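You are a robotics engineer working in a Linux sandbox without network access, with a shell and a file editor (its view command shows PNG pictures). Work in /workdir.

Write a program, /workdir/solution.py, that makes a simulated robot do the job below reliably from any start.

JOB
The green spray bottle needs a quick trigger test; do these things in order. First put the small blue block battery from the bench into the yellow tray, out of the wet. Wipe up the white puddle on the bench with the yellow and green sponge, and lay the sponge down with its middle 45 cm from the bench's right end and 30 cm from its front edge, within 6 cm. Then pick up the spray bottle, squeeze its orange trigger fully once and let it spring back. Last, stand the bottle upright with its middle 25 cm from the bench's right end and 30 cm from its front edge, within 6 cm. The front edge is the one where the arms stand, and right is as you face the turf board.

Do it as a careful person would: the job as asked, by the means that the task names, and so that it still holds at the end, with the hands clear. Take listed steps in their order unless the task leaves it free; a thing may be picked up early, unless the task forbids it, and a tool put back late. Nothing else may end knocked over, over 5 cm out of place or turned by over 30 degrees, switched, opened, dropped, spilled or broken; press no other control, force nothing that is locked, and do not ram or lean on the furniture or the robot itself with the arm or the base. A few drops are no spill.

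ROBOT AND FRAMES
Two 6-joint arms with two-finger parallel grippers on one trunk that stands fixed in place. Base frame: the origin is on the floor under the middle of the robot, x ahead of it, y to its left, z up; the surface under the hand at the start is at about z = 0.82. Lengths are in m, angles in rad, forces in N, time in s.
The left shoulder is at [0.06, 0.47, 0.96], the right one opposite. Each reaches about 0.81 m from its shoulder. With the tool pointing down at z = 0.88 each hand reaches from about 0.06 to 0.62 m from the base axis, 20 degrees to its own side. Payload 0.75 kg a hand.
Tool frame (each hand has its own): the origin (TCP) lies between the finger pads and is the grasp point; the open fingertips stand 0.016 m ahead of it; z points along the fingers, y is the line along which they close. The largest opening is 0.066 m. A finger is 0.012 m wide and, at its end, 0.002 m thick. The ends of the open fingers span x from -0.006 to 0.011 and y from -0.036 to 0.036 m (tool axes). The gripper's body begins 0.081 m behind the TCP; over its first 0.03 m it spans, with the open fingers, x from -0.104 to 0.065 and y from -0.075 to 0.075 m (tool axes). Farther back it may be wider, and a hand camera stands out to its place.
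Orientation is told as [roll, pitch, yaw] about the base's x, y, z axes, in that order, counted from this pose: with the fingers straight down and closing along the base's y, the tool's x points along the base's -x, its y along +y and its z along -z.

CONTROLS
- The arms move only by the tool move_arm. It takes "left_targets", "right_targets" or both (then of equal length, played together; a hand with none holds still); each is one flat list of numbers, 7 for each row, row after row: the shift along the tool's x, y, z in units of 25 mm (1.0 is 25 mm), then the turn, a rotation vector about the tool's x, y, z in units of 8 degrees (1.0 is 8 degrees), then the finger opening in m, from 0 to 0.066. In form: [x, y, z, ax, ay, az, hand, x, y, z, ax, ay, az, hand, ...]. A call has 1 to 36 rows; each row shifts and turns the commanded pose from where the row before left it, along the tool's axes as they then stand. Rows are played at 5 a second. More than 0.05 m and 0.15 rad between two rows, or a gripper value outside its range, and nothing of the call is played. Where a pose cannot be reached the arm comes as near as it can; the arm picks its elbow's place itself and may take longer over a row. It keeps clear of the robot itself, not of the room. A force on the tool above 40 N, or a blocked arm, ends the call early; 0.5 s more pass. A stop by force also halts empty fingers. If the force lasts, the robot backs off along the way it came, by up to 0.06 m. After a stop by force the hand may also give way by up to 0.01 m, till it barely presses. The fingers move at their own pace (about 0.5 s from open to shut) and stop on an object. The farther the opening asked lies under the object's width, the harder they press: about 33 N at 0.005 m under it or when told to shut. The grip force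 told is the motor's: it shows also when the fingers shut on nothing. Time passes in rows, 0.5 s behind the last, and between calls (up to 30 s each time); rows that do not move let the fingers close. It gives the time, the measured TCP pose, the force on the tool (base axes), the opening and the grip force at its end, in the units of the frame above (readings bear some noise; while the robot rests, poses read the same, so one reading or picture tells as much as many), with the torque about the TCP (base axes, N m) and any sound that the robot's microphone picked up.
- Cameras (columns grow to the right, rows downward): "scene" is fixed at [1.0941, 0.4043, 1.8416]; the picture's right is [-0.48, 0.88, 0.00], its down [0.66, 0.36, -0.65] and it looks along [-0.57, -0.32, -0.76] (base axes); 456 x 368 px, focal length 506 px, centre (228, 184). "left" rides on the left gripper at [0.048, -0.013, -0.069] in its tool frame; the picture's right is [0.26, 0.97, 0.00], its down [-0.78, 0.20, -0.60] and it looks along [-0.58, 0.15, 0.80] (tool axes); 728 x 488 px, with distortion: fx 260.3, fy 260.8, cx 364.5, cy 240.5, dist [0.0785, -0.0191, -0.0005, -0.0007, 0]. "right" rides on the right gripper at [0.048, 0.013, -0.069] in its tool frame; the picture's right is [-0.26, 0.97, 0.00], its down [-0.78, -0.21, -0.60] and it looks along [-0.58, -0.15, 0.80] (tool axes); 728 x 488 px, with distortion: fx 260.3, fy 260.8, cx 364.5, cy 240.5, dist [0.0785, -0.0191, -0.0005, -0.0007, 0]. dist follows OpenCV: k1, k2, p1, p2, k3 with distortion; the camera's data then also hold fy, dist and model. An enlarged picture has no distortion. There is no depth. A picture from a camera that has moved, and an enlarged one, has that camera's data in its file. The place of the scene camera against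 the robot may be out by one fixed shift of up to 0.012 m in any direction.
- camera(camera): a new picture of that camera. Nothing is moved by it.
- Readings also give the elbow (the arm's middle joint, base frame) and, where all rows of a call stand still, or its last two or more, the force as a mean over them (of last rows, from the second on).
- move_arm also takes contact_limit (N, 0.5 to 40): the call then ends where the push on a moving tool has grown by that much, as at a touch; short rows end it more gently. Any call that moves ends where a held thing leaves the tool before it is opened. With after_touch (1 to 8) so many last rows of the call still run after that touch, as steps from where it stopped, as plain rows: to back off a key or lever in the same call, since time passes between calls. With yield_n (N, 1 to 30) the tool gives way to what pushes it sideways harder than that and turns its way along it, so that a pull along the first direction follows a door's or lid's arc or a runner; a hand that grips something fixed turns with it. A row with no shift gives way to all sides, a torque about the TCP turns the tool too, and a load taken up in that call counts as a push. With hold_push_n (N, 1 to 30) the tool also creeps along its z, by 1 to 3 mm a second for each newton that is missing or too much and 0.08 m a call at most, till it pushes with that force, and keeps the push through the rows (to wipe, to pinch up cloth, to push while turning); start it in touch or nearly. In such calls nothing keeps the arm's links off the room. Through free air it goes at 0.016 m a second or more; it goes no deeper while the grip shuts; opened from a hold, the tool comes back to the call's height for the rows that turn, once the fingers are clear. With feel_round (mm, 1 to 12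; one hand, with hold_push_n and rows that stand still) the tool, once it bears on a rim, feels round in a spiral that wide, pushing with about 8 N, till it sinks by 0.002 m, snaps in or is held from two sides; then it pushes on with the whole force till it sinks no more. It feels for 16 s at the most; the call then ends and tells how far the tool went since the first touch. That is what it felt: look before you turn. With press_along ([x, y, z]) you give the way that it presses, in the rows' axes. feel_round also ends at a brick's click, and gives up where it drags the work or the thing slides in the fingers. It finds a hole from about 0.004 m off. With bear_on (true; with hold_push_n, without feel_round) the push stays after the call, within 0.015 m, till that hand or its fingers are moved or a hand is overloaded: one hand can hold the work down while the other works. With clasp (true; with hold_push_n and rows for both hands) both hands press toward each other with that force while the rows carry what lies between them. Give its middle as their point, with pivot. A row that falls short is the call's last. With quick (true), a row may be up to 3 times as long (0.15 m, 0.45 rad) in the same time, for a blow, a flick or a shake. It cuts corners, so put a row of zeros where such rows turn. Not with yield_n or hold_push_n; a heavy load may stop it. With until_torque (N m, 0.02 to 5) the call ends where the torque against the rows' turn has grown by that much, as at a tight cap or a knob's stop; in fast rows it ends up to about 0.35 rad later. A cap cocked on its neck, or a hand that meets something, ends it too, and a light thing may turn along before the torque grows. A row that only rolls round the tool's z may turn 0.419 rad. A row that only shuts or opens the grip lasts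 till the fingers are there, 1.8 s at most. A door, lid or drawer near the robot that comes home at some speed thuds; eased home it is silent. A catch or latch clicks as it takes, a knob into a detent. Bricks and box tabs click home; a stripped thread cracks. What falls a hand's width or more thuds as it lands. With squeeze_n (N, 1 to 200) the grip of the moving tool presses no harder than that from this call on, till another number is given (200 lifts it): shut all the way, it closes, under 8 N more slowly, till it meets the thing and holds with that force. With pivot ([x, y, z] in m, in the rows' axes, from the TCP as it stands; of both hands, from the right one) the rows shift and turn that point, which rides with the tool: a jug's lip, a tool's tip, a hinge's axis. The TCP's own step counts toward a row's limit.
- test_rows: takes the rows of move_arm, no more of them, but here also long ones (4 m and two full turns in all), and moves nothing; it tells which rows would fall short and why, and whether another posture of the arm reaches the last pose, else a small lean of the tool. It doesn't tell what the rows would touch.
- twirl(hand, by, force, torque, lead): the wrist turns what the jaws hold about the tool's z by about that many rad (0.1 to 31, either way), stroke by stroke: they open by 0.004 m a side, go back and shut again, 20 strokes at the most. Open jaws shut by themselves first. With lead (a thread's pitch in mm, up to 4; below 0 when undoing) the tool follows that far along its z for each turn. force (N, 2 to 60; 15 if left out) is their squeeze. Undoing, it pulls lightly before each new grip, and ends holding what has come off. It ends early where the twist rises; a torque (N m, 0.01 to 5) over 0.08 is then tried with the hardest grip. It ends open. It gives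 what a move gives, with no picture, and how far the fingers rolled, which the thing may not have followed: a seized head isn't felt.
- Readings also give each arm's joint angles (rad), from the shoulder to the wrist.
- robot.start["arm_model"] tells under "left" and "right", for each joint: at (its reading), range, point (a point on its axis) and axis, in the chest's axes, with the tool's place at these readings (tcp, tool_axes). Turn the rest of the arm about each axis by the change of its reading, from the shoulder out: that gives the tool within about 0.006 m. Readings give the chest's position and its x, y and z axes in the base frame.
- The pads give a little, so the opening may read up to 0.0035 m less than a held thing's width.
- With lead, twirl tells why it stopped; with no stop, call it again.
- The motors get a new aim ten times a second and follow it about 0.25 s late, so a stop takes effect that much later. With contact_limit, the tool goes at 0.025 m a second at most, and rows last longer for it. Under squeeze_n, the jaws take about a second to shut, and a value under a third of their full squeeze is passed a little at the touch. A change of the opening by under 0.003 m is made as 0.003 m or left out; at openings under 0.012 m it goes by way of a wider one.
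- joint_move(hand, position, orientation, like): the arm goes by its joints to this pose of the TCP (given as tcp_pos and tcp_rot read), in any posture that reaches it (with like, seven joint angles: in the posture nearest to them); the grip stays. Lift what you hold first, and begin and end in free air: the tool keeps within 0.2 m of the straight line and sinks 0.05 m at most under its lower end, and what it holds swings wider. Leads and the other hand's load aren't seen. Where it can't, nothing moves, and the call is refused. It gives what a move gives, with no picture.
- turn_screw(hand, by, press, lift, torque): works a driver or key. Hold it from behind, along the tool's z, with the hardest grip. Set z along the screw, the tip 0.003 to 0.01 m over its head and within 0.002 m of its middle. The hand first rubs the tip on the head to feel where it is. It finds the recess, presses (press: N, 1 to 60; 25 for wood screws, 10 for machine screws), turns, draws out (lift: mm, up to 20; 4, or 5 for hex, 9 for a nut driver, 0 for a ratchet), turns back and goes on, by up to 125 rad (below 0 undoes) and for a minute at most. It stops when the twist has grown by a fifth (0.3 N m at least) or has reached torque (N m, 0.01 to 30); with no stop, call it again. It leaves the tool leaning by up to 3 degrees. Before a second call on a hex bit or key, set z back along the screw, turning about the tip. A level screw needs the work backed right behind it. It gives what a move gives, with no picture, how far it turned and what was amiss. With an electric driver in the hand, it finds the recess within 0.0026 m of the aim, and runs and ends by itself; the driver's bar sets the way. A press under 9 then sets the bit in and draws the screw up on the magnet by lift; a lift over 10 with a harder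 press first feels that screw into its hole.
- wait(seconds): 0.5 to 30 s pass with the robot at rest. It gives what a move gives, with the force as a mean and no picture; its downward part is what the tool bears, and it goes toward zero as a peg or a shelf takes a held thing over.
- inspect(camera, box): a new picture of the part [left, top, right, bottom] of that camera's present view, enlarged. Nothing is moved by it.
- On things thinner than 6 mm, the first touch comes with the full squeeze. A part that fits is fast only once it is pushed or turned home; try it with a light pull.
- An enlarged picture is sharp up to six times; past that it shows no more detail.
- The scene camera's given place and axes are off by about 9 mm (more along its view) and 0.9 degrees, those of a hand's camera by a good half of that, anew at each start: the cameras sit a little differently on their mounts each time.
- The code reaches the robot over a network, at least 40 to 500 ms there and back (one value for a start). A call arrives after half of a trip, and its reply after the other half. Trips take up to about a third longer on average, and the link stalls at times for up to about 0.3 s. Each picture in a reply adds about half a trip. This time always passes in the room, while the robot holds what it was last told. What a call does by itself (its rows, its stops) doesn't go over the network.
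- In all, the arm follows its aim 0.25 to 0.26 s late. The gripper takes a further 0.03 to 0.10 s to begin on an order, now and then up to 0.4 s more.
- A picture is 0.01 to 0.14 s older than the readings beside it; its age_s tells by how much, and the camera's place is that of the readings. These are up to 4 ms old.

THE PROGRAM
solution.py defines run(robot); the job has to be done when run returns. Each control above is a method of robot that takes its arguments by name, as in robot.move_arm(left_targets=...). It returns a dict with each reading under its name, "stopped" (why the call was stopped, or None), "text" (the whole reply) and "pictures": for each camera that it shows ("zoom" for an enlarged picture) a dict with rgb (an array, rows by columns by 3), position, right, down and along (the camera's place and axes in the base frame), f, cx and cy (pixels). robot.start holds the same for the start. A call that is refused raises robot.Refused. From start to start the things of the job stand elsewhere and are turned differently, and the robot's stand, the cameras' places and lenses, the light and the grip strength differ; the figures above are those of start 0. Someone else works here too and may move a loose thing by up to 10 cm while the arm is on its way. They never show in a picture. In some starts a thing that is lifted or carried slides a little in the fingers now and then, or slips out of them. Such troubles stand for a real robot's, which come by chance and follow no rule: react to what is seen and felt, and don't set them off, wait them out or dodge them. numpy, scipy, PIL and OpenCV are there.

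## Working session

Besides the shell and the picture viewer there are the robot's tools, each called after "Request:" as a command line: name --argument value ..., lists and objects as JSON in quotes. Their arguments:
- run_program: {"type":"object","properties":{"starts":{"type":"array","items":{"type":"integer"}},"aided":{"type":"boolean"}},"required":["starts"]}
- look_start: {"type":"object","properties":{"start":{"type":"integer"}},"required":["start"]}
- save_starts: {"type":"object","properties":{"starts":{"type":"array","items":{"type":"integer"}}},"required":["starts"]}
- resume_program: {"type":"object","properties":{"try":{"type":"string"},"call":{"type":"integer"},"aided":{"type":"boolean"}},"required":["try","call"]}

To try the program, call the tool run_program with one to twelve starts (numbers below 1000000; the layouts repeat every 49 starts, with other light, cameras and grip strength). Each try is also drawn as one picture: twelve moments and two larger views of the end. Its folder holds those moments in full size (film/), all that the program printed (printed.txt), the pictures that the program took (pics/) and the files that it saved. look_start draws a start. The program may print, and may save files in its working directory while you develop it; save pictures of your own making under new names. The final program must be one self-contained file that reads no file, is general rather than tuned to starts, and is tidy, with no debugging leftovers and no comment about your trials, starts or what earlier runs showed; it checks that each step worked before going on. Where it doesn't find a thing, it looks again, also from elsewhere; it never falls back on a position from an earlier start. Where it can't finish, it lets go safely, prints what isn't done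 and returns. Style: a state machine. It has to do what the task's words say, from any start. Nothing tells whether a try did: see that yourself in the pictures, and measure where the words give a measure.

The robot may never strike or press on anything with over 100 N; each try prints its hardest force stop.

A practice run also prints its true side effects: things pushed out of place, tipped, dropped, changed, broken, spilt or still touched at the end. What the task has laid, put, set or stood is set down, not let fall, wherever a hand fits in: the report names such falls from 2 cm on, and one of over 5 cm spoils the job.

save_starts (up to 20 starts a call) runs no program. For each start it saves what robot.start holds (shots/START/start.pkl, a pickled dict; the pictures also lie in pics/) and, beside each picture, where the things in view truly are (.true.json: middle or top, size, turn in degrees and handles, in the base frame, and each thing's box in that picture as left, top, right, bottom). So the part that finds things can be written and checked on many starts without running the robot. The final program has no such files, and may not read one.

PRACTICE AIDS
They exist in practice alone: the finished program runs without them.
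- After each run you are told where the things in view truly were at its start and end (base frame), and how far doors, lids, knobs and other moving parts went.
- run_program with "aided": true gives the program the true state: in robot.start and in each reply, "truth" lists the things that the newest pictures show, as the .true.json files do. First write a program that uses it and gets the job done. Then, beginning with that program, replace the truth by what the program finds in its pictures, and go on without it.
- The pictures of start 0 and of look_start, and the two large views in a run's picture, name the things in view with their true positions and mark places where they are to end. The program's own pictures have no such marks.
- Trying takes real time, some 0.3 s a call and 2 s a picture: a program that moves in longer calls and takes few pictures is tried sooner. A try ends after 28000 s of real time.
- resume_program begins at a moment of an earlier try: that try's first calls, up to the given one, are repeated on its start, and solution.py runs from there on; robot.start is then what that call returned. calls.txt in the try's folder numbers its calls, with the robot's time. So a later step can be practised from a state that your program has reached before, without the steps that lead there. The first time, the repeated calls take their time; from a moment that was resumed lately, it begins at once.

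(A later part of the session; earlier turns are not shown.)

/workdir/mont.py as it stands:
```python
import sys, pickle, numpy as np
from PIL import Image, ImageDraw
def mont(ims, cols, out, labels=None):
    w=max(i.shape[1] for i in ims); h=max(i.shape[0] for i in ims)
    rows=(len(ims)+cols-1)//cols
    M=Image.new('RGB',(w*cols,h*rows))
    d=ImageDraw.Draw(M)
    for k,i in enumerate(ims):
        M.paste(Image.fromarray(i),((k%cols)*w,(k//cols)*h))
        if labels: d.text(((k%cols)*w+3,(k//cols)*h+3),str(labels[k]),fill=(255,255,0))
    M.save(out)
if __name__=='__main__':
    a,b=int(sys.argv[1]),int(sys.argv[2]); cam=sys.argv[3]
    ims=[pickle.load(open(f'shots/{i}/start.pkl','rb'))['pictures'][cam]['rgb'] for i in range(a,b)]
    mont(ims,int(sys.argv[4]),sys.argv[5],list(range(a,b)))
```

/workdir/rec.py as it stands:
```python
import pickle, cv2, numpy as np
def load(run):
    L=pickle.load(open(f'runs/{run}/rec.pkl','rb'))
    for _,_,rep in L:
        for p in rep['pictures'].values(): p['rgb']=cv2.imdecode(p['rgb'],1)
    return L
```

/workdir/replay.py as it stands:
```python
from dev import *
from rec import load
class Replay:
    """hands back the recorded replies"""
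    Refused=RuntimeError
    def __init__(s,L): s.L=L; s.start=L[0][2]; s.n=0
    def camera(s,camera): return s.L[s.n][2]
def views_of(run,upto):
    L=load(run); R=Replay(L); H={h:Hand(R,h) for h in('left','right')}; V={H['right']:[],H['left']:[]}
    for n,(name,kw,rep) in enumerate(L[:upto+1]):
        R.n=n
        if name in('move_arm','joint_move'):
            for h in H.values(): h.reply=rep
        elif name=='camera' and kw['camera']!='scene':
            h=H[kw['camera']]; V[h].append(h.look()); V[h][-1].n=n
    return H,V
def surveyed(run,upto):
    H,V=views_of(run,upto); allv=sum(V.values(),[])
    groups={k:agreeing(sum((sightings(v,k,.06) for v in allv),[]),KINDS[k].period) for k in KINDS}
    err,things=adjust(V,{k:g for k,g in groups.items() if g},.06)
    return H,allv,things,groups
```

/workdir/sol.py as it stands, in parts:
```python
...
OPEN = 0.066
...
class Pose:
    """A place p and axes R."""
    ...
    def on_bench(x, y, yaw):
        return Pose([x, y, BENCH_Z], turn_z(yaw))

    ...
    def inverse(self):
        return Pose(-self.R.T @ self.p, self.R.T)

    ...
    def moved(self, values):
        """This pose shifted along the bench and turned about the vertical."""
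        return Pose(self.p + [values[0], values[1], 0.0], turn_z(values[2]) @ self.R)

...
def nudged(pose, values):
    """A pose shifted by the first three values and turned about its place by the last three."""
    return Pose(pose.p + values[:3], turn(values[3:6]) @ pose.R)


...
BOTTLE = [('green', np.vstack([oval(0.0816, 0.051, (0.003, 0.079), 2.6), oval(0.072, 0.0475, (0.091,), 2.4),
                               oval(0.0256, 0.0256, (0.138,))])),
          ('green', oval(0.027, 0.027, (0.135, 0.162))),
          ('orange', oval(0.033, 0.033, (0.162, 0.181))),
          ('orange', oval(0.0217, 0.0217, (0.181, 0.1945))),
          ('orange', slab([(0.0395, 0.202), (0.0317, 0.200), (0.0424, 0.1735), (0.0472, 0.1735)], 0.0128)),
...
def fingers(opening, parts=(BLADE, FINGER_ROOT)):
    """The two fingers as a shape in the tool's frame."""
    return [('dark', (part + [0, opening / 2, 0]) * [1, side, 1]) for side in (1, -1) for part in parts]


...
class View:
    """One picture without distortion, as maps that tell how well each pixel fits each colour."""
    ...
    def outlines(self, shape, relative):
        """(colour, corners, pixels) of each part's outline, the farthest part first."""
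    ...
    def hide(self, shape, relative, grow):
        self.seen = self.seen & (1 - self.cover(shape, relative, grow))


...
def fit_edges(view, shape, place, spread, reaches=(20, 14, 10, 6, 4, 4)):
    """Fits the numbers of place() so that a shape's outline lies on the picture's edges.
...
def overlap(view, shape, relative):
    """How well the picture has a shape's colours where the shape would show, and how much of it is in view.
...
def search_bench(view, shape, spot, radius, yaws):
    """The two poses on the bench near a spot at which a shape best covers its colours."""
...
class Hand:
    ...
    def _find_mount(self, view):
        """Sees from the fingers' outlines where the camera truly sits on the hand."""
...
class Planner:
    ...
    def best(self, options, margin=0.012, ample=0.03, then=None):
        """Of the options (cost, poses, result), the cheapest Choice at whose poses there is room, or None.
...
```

```bash
cd /workdir; md5sum solution.py old/solution_031.py; cat runs/031_start213/printed.txt; sed -n 1,110p runs/031_start213/calls.txt | cut -c1-200; ls runs/031_start213/pics | tr '\n' ' '; cat pm.py
```

```text
0e43d58ac545a9f13b113dfceb25d506  solution.py
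0e43d58ac545a9f13b113dfceb25d506  old/solution_031.py
pick_battery: the battery has left the fingers
stow_battery: the left arm stopped in row 10 (left hand): the held thing left the tool; the commanded pose is now the measured one
not done: put the battery into the tray
not done: wipe up the puddle
not done: lay the sponge in its place
not done: squeeze the trigger
not done: stand the bottle in its place
1 1.3 s move_arm
2 2.9 s move_arm
3 5.7 s move_arm
4 7.5 s move_arm
5 7.6 s camera
6 10.4 s move_arm
7 10.4 s camera
8 12.7 s move_arm
9 12.8 s camera
10 16.0 s move_arm
11 18.1 s move_arm
12 18.1 s camera
13 20.9 s move_arm
14 20.9 s camera
15 23.2 s move_arm
16 23.2 s camera
17 34.9 s move_arm
18 39.1 s move_arm
19 39.1 s camera
20 41.7 s move_arm
21 41.7 s camera
22 44.0 s move_arm
23 45.2 s move_arm
24 46.5 s move_arm
25 47.9 s move_arm
26 49.7 s move_arm
27 49.8 s camera
28 54.0 s move_arm
29 54.1 s camera
30 55.7 s move_arm
31 56.9 s move_arm
32 58.4 s move_arm
33 59.8 s move_arm
34 60.5 s move_arm
35 61.7 s move_arm
36 63.5 s move_arm
37 65.6 s move_arm
38 65.7 s camera
39 70.9 s move_arm
40 74.9 s move_arm
41 75.0 s camera
42 77.5 s move_arm
43 77.6 s camera
44 80.1 s move_arm
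45 81.4 s move_arm
46 83.2 s move_arm
47 84.6 s move_arm
48 86.5 s move_arm
49 90.5 s move_arm
50 92.3 s move_arm
51 92.3 s camera
52 95.3 s move_arm
53 95.4 s camera
54 97.9 s move_arm
55 98.0 s camera
56 101.4 s move_arm
57 103.4 s move_arm
58 103.4 s camera
59 106.2 s move_arm
60 106.3 s camera
61 111.2 s move_arm
62 111.3 s camera
63 114.0 s move_arm
64 114.0 s camera
65 116.5 s move_arm
66 117.9 s move_arm
67 119.7 s move_arm
68 119.7 s camera
69 123.2 s move_arm
70 124.8 s move_arm
71 126.7 s move_arm
72 129.3 s move_arm
73 130.1 s joint_move
74 130.9 s joint_move
75 132.5 s move_arm
76 132.6 s camera
77 135.6 s move_arm
78 135.6 s camera
79 138.3 s move_arm
80 138.4 s camera
81 141.7 s move_arm
82 143.7 s move_arm
83 143.8 s camera
84 146.7 s move_arm
85 146.8 s camera
86 150.1 s move_arm
87 151.7 s move_arm
88 151.8 s camera
89 154.7 s move_arm
90 154.8 s camera
91 157.3 s move_arm
92 157.4 s camera
93 160.7 s move_arm
94 162.8 s move_arm
95 162.9 s camera
96 165.6 s move_arm
97 165.6 s camera
98 168.9 s move_arm
99 170.7 s move_arm
100 170.8 s camera
101 173.8 s move_arm
102 173.9 s camera
103 176.6 s move_arm
104 176.6 s camera
105 180.2 s move_arm
106 182.2 s move_arm
107 182.2 s camera
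108 185.0 s move_arm
109 185.1 s camera
110 188.3 s move_arm
000_left.json 000_left.png 000_right.json 000_right.png 000_scene.json 000_scene.png 006_right.json 006_right.png 008_right.json 008_right.png 011_right.json 011_right.png 015_left.json 015_left.png 017_left.json 017_left.png 020_left.json 020_left.png 024_right.json 024_right.png 027_right.json 027_right.png 034_right.json 034_right.png 037_right.json 037_right.png 048_right.json 048_right.png 052_left.json 052_left.png 055_left.json 055_left.png 065_right.json 065_right.png 067_right.json 067_right.png 070_right.json 070_right.png 074_left.json 074_left.png 076_left.json 076_left.png 079_left.json 079_left.png 081_left.json 081_left.png 086_left.json 086_left.png 096_right.json 096_right.png 098_right.json 098_right.png 100_right.json 100_right.png 104_left.json 104_left.png 106_left.json 106_left.png 110_right.json 110_right.png 112_right.json 112_right.png 114_right.json 114_right.png 118_left.json 118_left.png 120_left.json 120_left.png 124_right.json 124_right.png 126_right.json 126_right.png 128_right.json 128_right.png 132_left.json 132_left.png 134_left.json 134_left.png 138_right.json 138_right.png 140_right.json 140_right.png 142_right.json 142_right.png 146_left.json 146_left.png 148_left.json 148_left.png 151_right.json 151_right.png 154_right.json 154_right.png 156_right.json 156_right.png 159_left.json 159_left.png 161_left.json 161_left.png 165_right.json 165_right.png 167_right.json 167_right.png 169_right.json 169_right.png 173_left.json 173_left.png 175_left.json 175_left.png 178_right.json 178_right.png 180_right.json 180_right.png 183_right.json 183_right.png 186_left.json 186_left.png 188_left.json 188_left.png 192_right.json 192_right.png 194_right.json 194_right.png 196_right.json 196_right.png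 199_left.json 199_left.png 202_left.json 202_left.png import sys,glob,cv2
from mont import *
run=sys.argv[1]; a,b=map(int,sys.argv[2].split('-')); k=float(sys.argv[3]) if len(sys.argv)>3 else .5; cols=int(sys.argv[4]) if len(sys.argv)>4 else 4
F=[f for f in sorted(glob.glob(f'runs/{run}/pics/*.png')) if a<=int(f.split('/')[-1][:3])<=b]
P=[cv2.imread(f)[...,::-1] for f in F]
mont([cv2.resize(im,None,fx=k*488/im.shape[0],fy=k*488/im.shape[0],interpolation=cv2.INTER_AREA) for im in P],cols,'v/z.png',[f.split('/')[-1][:-4] for f in F])
```

View /workdir/runs/031_start213/film.png

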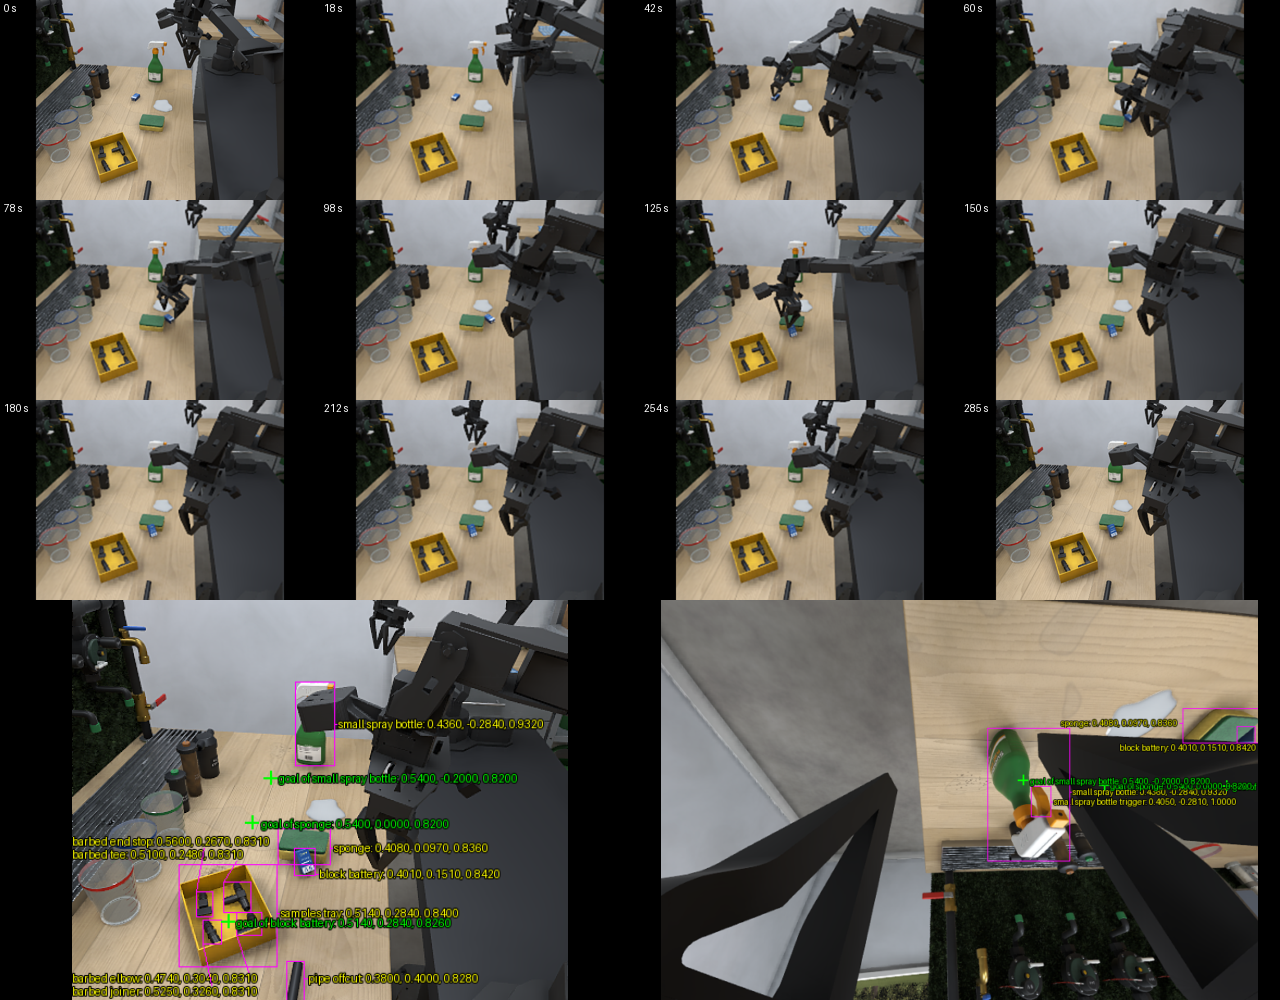

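```bash
cd /workdir; python3 pm.py 031_start213 48-120 0.44 4; ls runs/031_start213
```

```text
calls.txt
film
film.png
pics
printed.txt
solution.py
```

View /workdir/v/z.png

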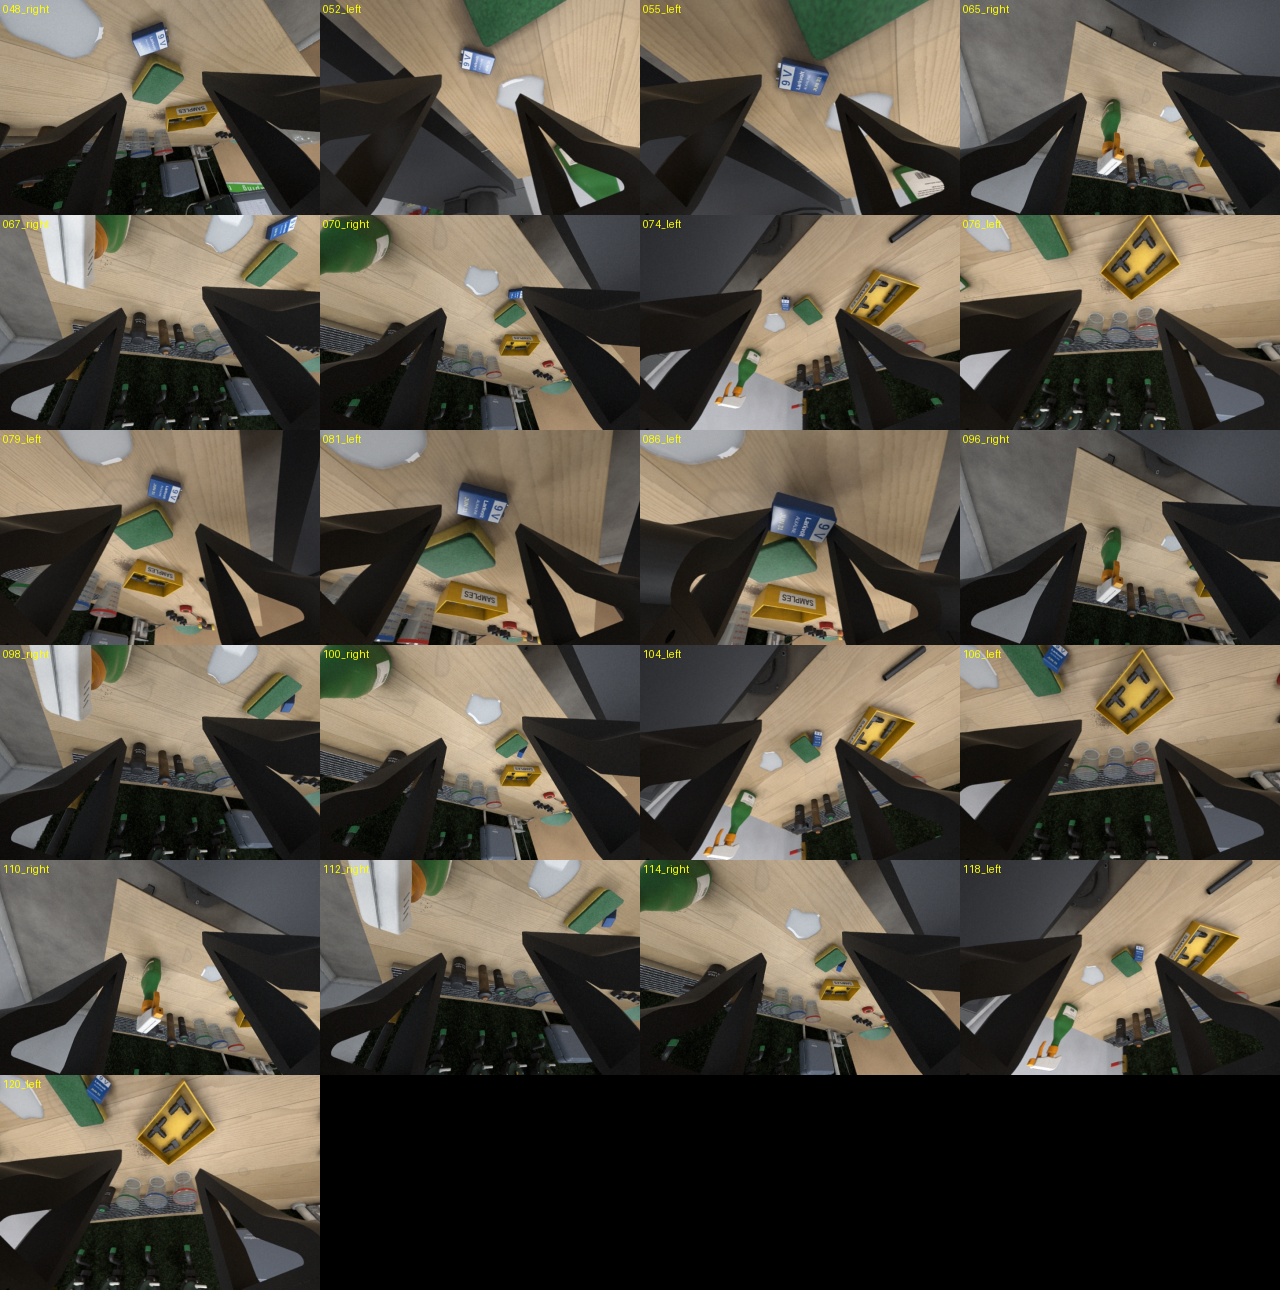

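```bash
cd /workdir; for d in runs/0{1[5-9],2[0-6],31}_*; do if grep -qE "left the (tool|fingers)|slid" $d/printed.txt 2>/dev/null; then echo "$(basename $d): $(grep -E "left the (tool|fingers)|slid|not done" $d/printed.txt | sed -E 's/: the (left|right) arm stopped in row ([0-9]+).*/ r\2/; s/: the battery has left the fingers/ LF/; s/: the bottle has slid down in the fingers/ slid/; s/not done: (....).*/ND/' | tr '\n' ';')"; fi; done; ls -d runs/0{1[5-9],2[0-6],31}_* | wc -l; python3 pm.py 031_start223 20-62 0.4 4; cat runs/031_start223/calls.txt | sed -n 15,60p | tr '\n' ';'
```

```text
016_start0: pick_sponge: the left arm stopped: stopped in row 2 (left hand): the held thing left the tool; the commanded pose is now the measured one;pick_sponge: the left arm stopped: stopped in row 3 (left hand): the held thing left the tool; the commanded pose is now the measured one;
019_start10: pick_battery r6;ND;ND;ND;ND;
019_start34: pick_sponge r2;ND;ND;ND;ND;
019_start5: pick_sponge r2;ND;ND;ND;ND;
020_start34: squeeze_trigger r3;
020_start7: pick_sponge: the sponge has left the fingers;
021_start114: stow_battery r16;
021_start116: pick_bottle: the bottle has left the fingers;
021_start117: pick_battery r6;
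021_start118: pick_sponge: the sponge has left the fingers;ND;ND;ND;
022_start132: stow_battery r4;put_bottle_aside r10;ND;ND;
024_start132: stow_battery r6;stow_battery r6;pick_bottle slid;
024_start145: pick_bottle slid;ND;ND;ND;ND;ND;
024_start151: pick_bottle slid;
025_start156: squeeze_trigger slid;put_by: the bottle has left the fingers;
025_start158: pick_sponge: the sponge has left the fingers;
025_start161: pick_battery r6;pick_battery LF;
026_start207: pick_sponge: the sponge has left the fingers;
026_start209: pick_bottle slid;
026_start211: pick_bottle slid;stand_bottle r4;ND;
031_start213: pick_battery LF;stow_battery r10;ND;ND;ND;ND;ND;
031_start215: squeeze_trigger slid;
031_start216: squeeze_trigger slid;
031_start219: wipe r5;
031_start223: stow_battery r8;
104
15 23.6 s move_arm;16 23.7 s camera;17 26.8 s move_arm;18 26.8 s camera;19 29.4 s move_arm;20 29.5 s camera;21 30.8 s move_arm;22 34.1 s move_arm;23 34.2 s camera;24 36.4 s move_arm;25 36.4 s camera;26 38.8 s move_arm;27 40.1 s move_arm;28 41.9 s move_arm;29 42.0 s camera;30 45.0 s move_arm;31 46.5 s move_arm;32 48.5 s move_arm;33 51.5 s move_arm;34 52.3 s joint_move;35 53.2 s joint_move;36 54.8 s move_arm;37 54.9 s camera;38 58.1 s move_arm;39 58.1 s camera;40 60.7 s move_arm;41 60.8 s camera;42 64.1 s move_arm;43 66.1 s move_arm;44 66.2 s camera;45 69.0 s move_arm;46 69.0 s camera;47 73.1 s move_arm;48 73.2 s camera;49 75.5 s move_arm;50 75.6 s camera;51 77.7 s move_arm;52 79.1 s move_arm;53 80.8 s move_arm;54 80.9 s camera;55 85.1 s move_arm;56 85.1 s camera;57 87.3 s move_arm;58 87.3 s camera;59 89.3 s move_arm;60 89.3 s camera;
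```

View /workdir/v/z.png

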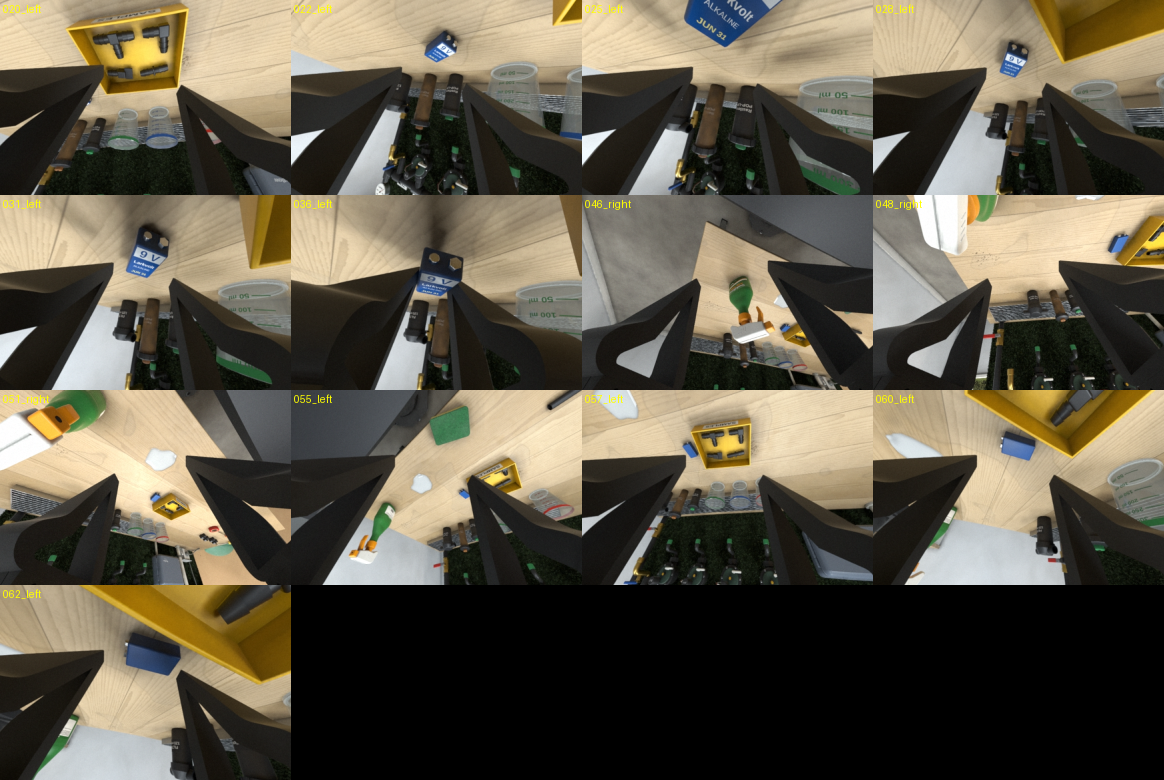

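```bash
cd /workdir; ls runs/031_start220/pics/*.png | sed 's/.*\///; s/.png//' | tr '\n' ' '; python3 pm.py 031_start220 118-200 0.33 5
```

```text
000_left 000_right 000_scene 006_right 008_right 011_right 015_left 017_left 019_left 023_left 025_left 033_left 036_left 038_left 040_left 055_left 058_left 060_left 062_left 067_left 106_right 125_left 129_right 132_right 136_right 139_right 141_right 144_left 147_left 150_right 152_right 157_right 159_right 162_right 165_left 167_left 171_right 173_right 179_right 181_right 186_left 188_left 190_left 192_left 203_right 207_right 219_right 221_right 223_right 225_right 228_left 231_left 
```

View /workdir/v/z.png

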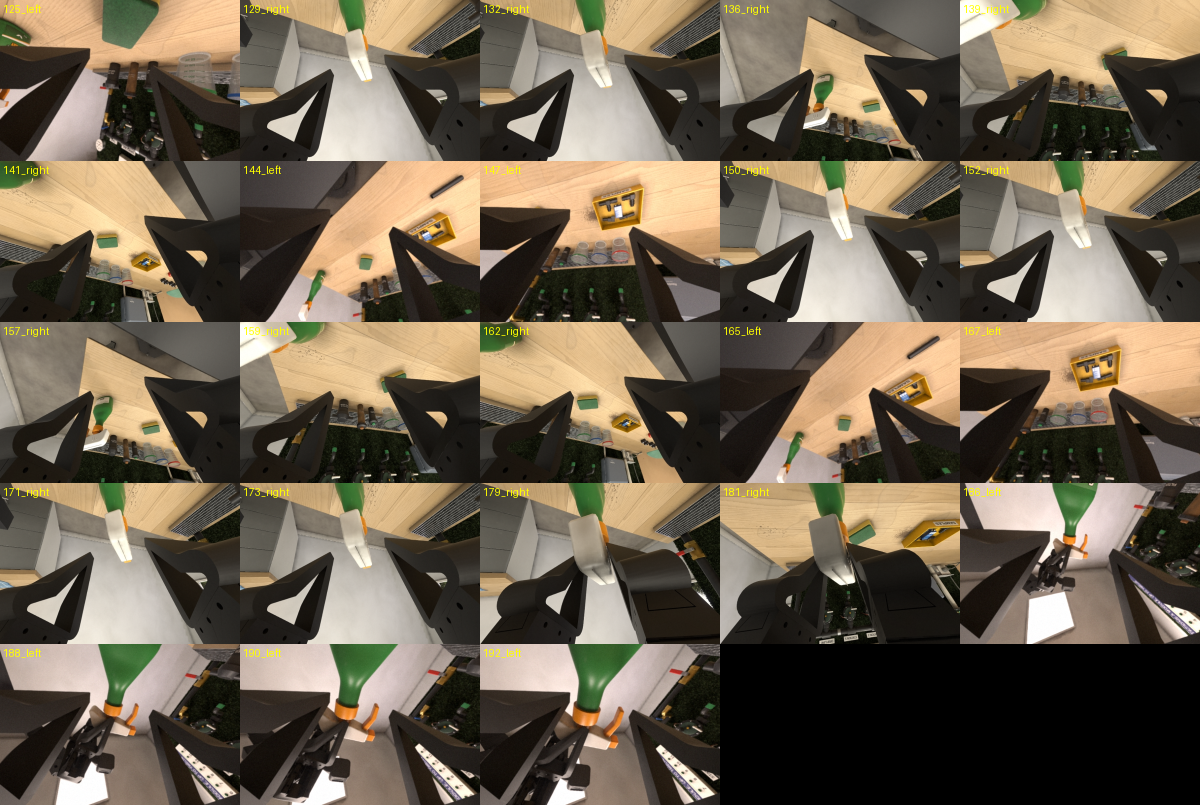

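```bash
cd /workdir; cat lib0.py | head -40; cat runs/031_start220/pics/132_right.json | head -c 900; echo; cat mont.py; cat harness.py | head -70; cat t42.py | head -30
```

```text
import numpy as np, pickle
from scipy.spatial.transform import Rotation as Rot
DOWN=np.diag([-1.,1.,-1.])
def rv(v): return Rot.from_rotvec(v).as_matrix()
def logR(R): return Rot.from_matrix(R).as_rotvec()
def pose(r,h): return np.array(r[h+'_tcp_pos'],float), Rot.from_euler('xyz',r[h+'_tcp_rot']).as_matrix()@DOWN
def proj(p,X):
    d=np.array(X)-p['position']; z=d@p['along']
    return p['cx']+p['f']*(d@p['right'])/z, p['cy']+p['f']*(d@p['down'])/z
def toolR(az,tilt,roll=0):
    return rv([0,0,az])@rv([0,-tilt,0])@DOWN@rv([0,0,roll])
class H:
    def __init__(s,robot,h):
        s.r=robot; s.h=h; s.p,s.R=pose(robot.start,h); s.g=0.066; s.last=robot.start
    def rows(s,p,R,step=0.03,turn=0.12,g=None):
        if g is not None: s.g=g
        w=logR(s.R.T@R); n=max(1,int(np.ceil(max(np.linalg.norm(p-s.p)/step,np.linalg.norm(w)/turn))))
        out=[]; d=(p-s.p)/n
        for k in range(n):
            out.append([*(s.R.T@d/0.025),*(w/n/np.radians(8)),s.g]); s.R=s.R@rv(w/n); s.p=s.p+d
        return out
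    def play(s,rows,**kw):
        for i in range(0,len(rows),36):
            s.last=s.r.move_arm(**{s.h+'_targets':[float(x) for r in rows[i:i+36] for x in r]},**kw)
        return s.last
    def go(s,p,R=None,step=0.03,g=None,tag='',**kw):
        r=s.play(s.rows(np.array(p,float),s.R if R is None else R,step,g=g),**kw); s.show(tag); return r
    def show(s,tag=''):
        r=s.last; p,R=pose(r,s.h)
        print(tag,s.h,'t',r['time'],'cmd',s.p.round(4),'err mm',((p-s.p)*1000).round(1),'deg',np.degrees(logR(R@s.R.T)).round(1),'F',r[s.h+'_ft_force'],'w',r[s.h+'_grip_width'],r[s.h+'_gripper_force'],r['stopped'] or '',[l for l in r['text'].split('\n') if 'reach' in l or 'sound' in l.lower()] or '')
{"position": [0.3999, -0.2377, 1.0882], "right": [0.8613, 0.4949, 0.1151], "down": [0.0784, -0.3534, 0.9322], "along": [0.502, -0.7939, -0.3432], "f": 260.3, "cx": 364.5, "cy": 240.5, "fy": 260.8, "dist": [0.0785, -0.0191, -0.0005, -0.0007, 0], "model": "radial", "age_s": 0.041}
import sys, pickle, numpy as np
from PIL import Image, ImageDraw
def mont(ims, cols, out, labels=None):
    w=max(i.shape[1] for i in ims); h=max(i.shape[0] for i in ims)
    rows=(len(ims)+cols-1)//cols
    M=Image.new('RGB',(w*cols,h*rows))
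    d=ImageDraw.Draw(M)
    for k,i in enumerate(ims):
        M.paste(Image.fromarray(i),((k%cols)*w,(k//cols)*h))
        if labels: d.text(((k%cols)*w+3,(k//cols)*h+3),str(labels[k]),fill=(255,255,0))
    M.save(out)
if __name__=='__main__':
    a,b=int(sys.argv[1]),int(sys.argv[2]); cam=sys.argv[3]
    ims=[pickle.load(open(f'shots/{i}/start.pkl','rb'))['pictures'][cam]['rgb'] for i in range(a,b)]
    mont(ims,int(sys.argv[4]),sys.argv[5],list(range(a,b)))

# ======== development harness
import pickle as _pk, time as _tm
_LOG=[]
np.set_printoptions(suppress=True,linewidth=200)
def note(*a): open('log.txt','a').write(' '.join(str(np.round(x,3 if np.abs(x).max(initial=0)<1 else 1)) if isinstance(x,(np.ndarray,float)) else str(x) for x in a)+'\n')
class _Rec:
    def __init__(s,r): s._r=r; s.start=r.start; s.Refused=r.Refused; s._keep('start',{},r.start)
    def _keep(s,name,kw,rep):
        rep=dict(rep); rep['pictures']={k:{**p,'rgb':cv2.imencode('.png',np.ascontiguousarray(p['rgb']))[1]} for k,p in rep.get('pictures',{}).items()}
        _LOG.append((name,kw,rep))
    def __getattr__(s,name):
        def call(**kw):
            rep=getattr(s._r,name)(**kw); s._keep(name,kw,rep)
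            if name!='camera' and name!='inspect':
                h='left' if 'left_targets' in kw or kw.get('hand')=='left' else 'right'
                extra=[l for l in rep['text'].split('\n') if not l.startswith(('left_','right_','time','chest')) and 'joints allow' not in l]
                note(f'  #{len(_LOG)-1}',rep['time'],h[0],len(kw.get(h+'_targets',[]))//7,{k:v for k,v in kw.items() if 'targets' not in k} or '',rep[h+'_tcp_pos'],'F',rep[h+'_ft_force'],'w',rep[h+'_grip_width'],rep[h+'_gripper_force'],extra or '')
            else: note(f'  #{len(_LOG)-1}',name,kw)
            return rep
        return call
_run=run
def run(robot):
    try: _run(_Rec(robot))
    finally: _pk.dump(_LOG,open('rec.pkl','wb')); note('cpu',_tm.process_time())
def azl(g): return f"az{np.degrees(np.arctan2(-g.R[0,1],g.R[1,1])):.0f} ln{np.degrees(np.arccos(-g.R[2,2])):.0f}"
from replay import *
import glob,re,sys
from multiprocessing import Pool
def one(d):
    run=d[5:]; lines=open(d+'/log.txt').read().split('\n'); out=[]
    L=load(run); R=Replay(L); H={h:Hand(R,h) for h in('left','right')}
    ends=[];last=0
    for l in lines:
        m=re.match(r'\s+#(\d+)',l)
        if m: last=int(m[1])
        if l.startswith('survey'): ends.append(last)
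    ends=[e for k,e in enumerate(ends) if k==0 or e-ends[k-1]>8][:4]
    for e in ends:
        ns=[n for n in range(e+1) if L[n][0]=='camera' and L[n][1]['camera']!='scene'][-5:]
        V=[]
        for n in ns:
            R.n=n; h=H[L[n][1]['camera']]; h.reply=next(L[k][2] for k in range(n,-1,-1) if L[k][0]!='camera'); V.append(h.look())
        G={k:agreeing(sum((sightings(v,k,.06) for v in V),[]),KINDS[k].period) for k in ('bottle',*FALLEN)}
        out.append(f'{run} #{e} '+' | '.join(f'{sum(s.score for s in g):5.1f} ({len(g)})' for g in G.values()))
    return '\n'.join(out)
if __name__=='__main__':
    with Pool(2) as p:
        for o in p.imap(one,sorted(sum((glob.glob(f'runs/{k}*') for k in sys.argv[1:]),[]))):
            if o: print(o,flush=True)
```

```bash
cd /workdir; cat > off.py <<'EOF'
# offline views from a run's pics/ folder (no rec.pkl needed)
import json, glob, numpy as np, cv2, importlib.util, sys
exec(''.join(open(f).read() for f in sorted(glob.glob('/workdir/src/*.py'))))
np.set_printoptions(suppress=True, linewidth=200, precision=3)
def note(*a): pass
def pic(run, name):
    p = json.load(open(f'/workdir/runs/{run}/pics/{name}.json')); p['rgb'] = cv2.imread(f'/workdir/runs/{run}/pics/{name}.png')[..., ::-1].copy(); return p
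def mount0(side):
    s = 1 if side == 'left' else -1
    A = np.column_stack([[s*.26,.97,0],[-.78,s*.2,-.6],[-.58,s*.15,.8]])
    return Pose([.048,-s*.013,-.069], Rotation.from_matrix(A).as_matrix())
class OffHand(Hand):
    def __init__(s, run, side):
        s.run, s.side, s.mount, s.mount_found = run, side, mount0(side), False
        s.wood = View(pic(run, '000_' + side)).wood; s.w = OPEN; s.error = np.zeros(6)
        s.at(sorted(f.split('/')[-1][:3] for f in glob.glob(f'/workdir/runs/{run}/pics/*_{side}.png'))[1])
    width = property(lambda s: s.w)
    def at(s, n, w=OPEN):
        s.w = w; v = View(pic(s.run, f'{int(n):03d}_{s.side}'), s.wood)
        read = v.camera * mount0(s.side).inverse()
        if not s.mount_found: s._find_mount(v)
        v.tool, v.mount = nudged(read, s.error), s.mount
        v.hide(fingers(w), s.mount.inverse(), 3); return v
def draw(v, shape, rel, edges=None, im=None):
    im = np.ascontiguousarray(np.clip(v.rgb, 0, 255).astype(np.uint8)) if im is None else im
    for _, _, px in v.outlines(shape, rel): cv2.polylines(im, [np.round(px).astype(np.int32)], True, (255, 0, 0), 1)
    if edges is not None:
        for q in edges[2]: cv2.circle(im, tuple(np.round(q).astype(int)), 1, (0, 255, 255), -1)
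    return im
EOF
cat > t44.py <<'EOF'
from off import *
from mont import mont
h = OffHand('031_start220', 'right'); known = Pose.on_bench(.459+.009*np.cos(np.radians(-50))*-1, -.332+.009*np.sin(np.radians(-50))*-1, np.radians(-50)); ims=[]
for n in (129,132,150,152,171,173):
    v = h.at(n); best=None
    for pose in [known] + search_bench(v, BOTTLE, known.p, 0.03, known.yaw + np.radians([-12, 0, 12])):
        place = lambda values, pose=pose: (nudged(v.tool, np.r_[0, 0, values[3:], 0]) * v.mount).inverse() * pose.moved(values)
        fit = fit_edges(v, BOTTLE, place, [0.02, 0.02, 0.3, 0.005, .04, .04]); ag = overlap(v, BOTTLE, place(fit.values))
        if best is None or fit.share > best[0].share: best = fit, place(fit.values), ag, pose.moved(fit.values)
    fit, rel, ag, p = best; print(n, round(fit.share,2), len(fit.edges[0]), np.round(ag,2), p.p, np.degrees(p.yaw).round(1), np.degrees(fit.values[4:]))
    ims.append(cv2.resize(draw(v, BOTTLE, rel, fit.edges)[:280, 260:460], None, fx=1.5, fy=1.5))
mont(ims, 6, 'v/z.png')
EOF
python3 t44.py
```

```text
129 0.59 134 [0.94 0.94] [ 0.459 -0.323  0.82 ] -48.0 [2.65  2.009]
132 0.54 134 [0.94 0.95] [ 0.458 -0.323  0.82 ] -48.1 [2.418 1.984]
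150 0.6 134 [0.94 0.94] [ 0.459 -0.323  0.82 ] -48.1 [2.627 2.054]
152 0.52 129 [0.94 0.95] [ 0.458 -0.323  0.82 ] -47.9 [2.423 2.068]
171 0.6 136 [0.94 0.94] [ 0.459 -0.323  0.82 ] -48.2 [2.512 1.974]
173 0.58 142 [0.94 0.94] [ 0.458 -0.323  0.82 ] -48.0 [2.863 2.194]
```

View /workdir/v/z.png

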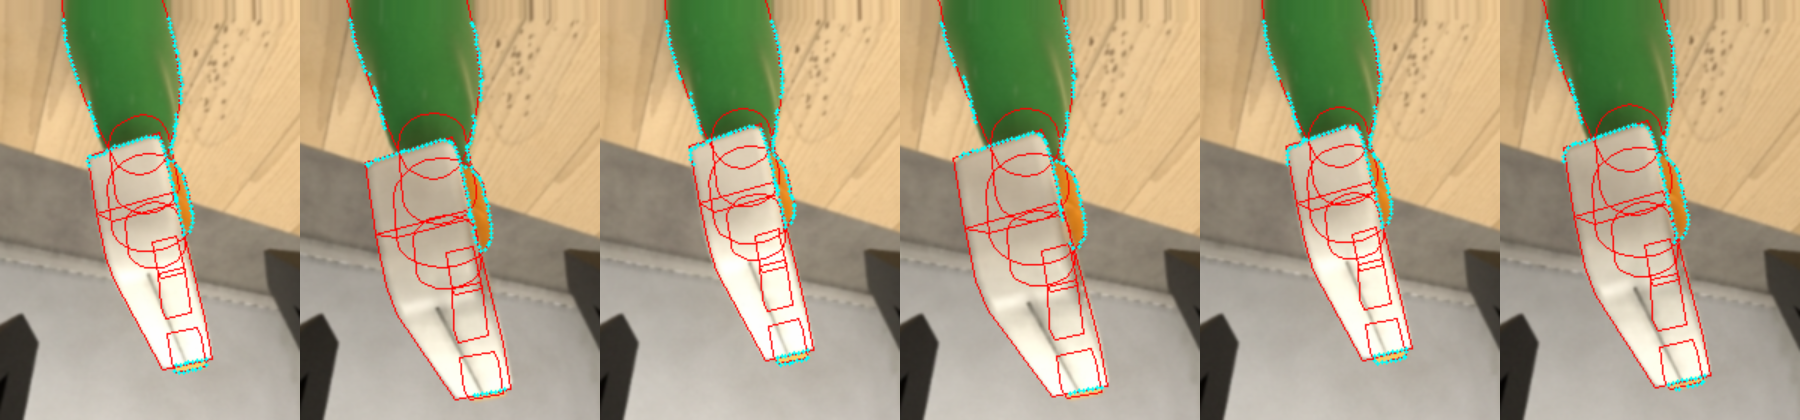

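```bash
cd /workdir; python3 - <<'EOF'
import glob,re,collections
tab=collections.defaultdict(lambda:[0,0])
for f in sorted(glob.glob('runs/02[0-5]_*/log.txt')):
    L=open(f).read().split('\n'); cur=None
    for l in L:
        m=re.match(r'battery plan (\w+) \S+ az(-?\d+) ln(\d+)',l)
        if m: cur=(int(m[2]),int(m[3])); held=False
        if cur and l.startswith(('in hand battery',)) and not held:
            held=True; a=cur[0]%180; end=45<a<135; sk=abs((a+45)%90-45); key=('end' if end else 'side',sk); tab[key][0]+=1
        if cur and l.startswith('SETBACK') and 'batter' in l and ('left the' in l or 'missed' in l):
            a=cur[0]%180; end=45<a<135; sk=abs((a+45)%90-45); key=('end' if end else 'side',sk); tab[key][1]+=1; tab[key][0]+=not held; print(f[5:18],cur,l[:110]); cur=None
for k in sorted(tab): print(k,tab[k])
EOF
cat ed.py; cat replay.py
```

```text
021_start114/ (180, 30) SETBACK stow_battery the left arm stopped in row 16 (left hand): the held thing left the tool; the commanded p
021_start117/ (180, 40) SETBACK pick_battery the left arm stopped in row 6 (left hand): the held thing left the tool; the commanded po
022_start132/ (-156, 40) SETBACK stow_battery the left arm stopped in row 4 (left hand): the held thing left the tool; the commanded po
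024_start132/ (-156, 40) SETBACK stow_battery the left arm stopped in row 6 (left hand): the held thing left the tool; the commanded po
024_start132/ (-164, 30) SETBACK stow_battery the left arm stopped in row 6 (left hand): the held thing left the tool; the commanded po
025_start161/ (-164, 40) SETBACK pick_battery the right arm stopped in row 6 (right hand): the held thing left the tool; the commanded 
025_start161/ (16, 40) SETBACK pick_battery the battery has left the fingers
('end', 0) [12, 0]
('end', 8) [3, 0]
('end', 16) [1, 0]
('end', 24) [3, 0]
('side', 0) [36, 2]
('side', 8) [12, 0]
('side', 16) [8, 3]
('side', 24) [8, 2]
def sub(p,old,new):
    s=open(p).read(); assert s.count(old)==1,(p,old,s.count(old)); open(p,'w').write(s.replace(old,new))
def between(p,a,b,new):
    s=open(p).read(); i=s.index(a); j=s.index(b,i); open(p,'w').write(s[:i]+new+s[j:])
GEO,SHP,VIS,ARM,PLN,BEN,GRA,JOB=['src/'+n+'.py' for n in('10_geometry','20_shapes','30_vision','40_arm','50_plan','55_bench','57_grasps','60_job')]
from dev import *
from rec import load
class Replay:
    """hands back the recorded replies"""
    Refused=RuntimeError
    def __init__(s,L): s.L=L; s.start=L[0][2]; s.n=0
    def camera(s,camera): return s.L[s.n][2]
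def views_of(run,upto):
    L=load(run); R=Replay(L); H={h:Hand(R,h) for h in('left','right')}; V={H['right']:[],H['left']:[]}
    for n,(name,kw,rep) in enumerate(L[:upto+1]):
        R.n=n
        if name in('move_arm','joint_move'):
            for h in H.values(): h.reply=rep
        elif name=='camera' and kw['camera']!='scene':
            h=H[kw['camera']]; V[h].append(h.look()); V[h][-1].n=n
    return H,V
def surveyed(run,upto):
    H,V=views_of(run,upto); allv=sum(V.values(),[])
    groups={k:agreeing(sum((sightings(v,k,.06) for v in allv),[]),KINDS[k].period) for k in KINDS}
    err,things=adjust(V,{k:g for k,g in groups.items() if g},.06)
    return H,allv,things,groups
```

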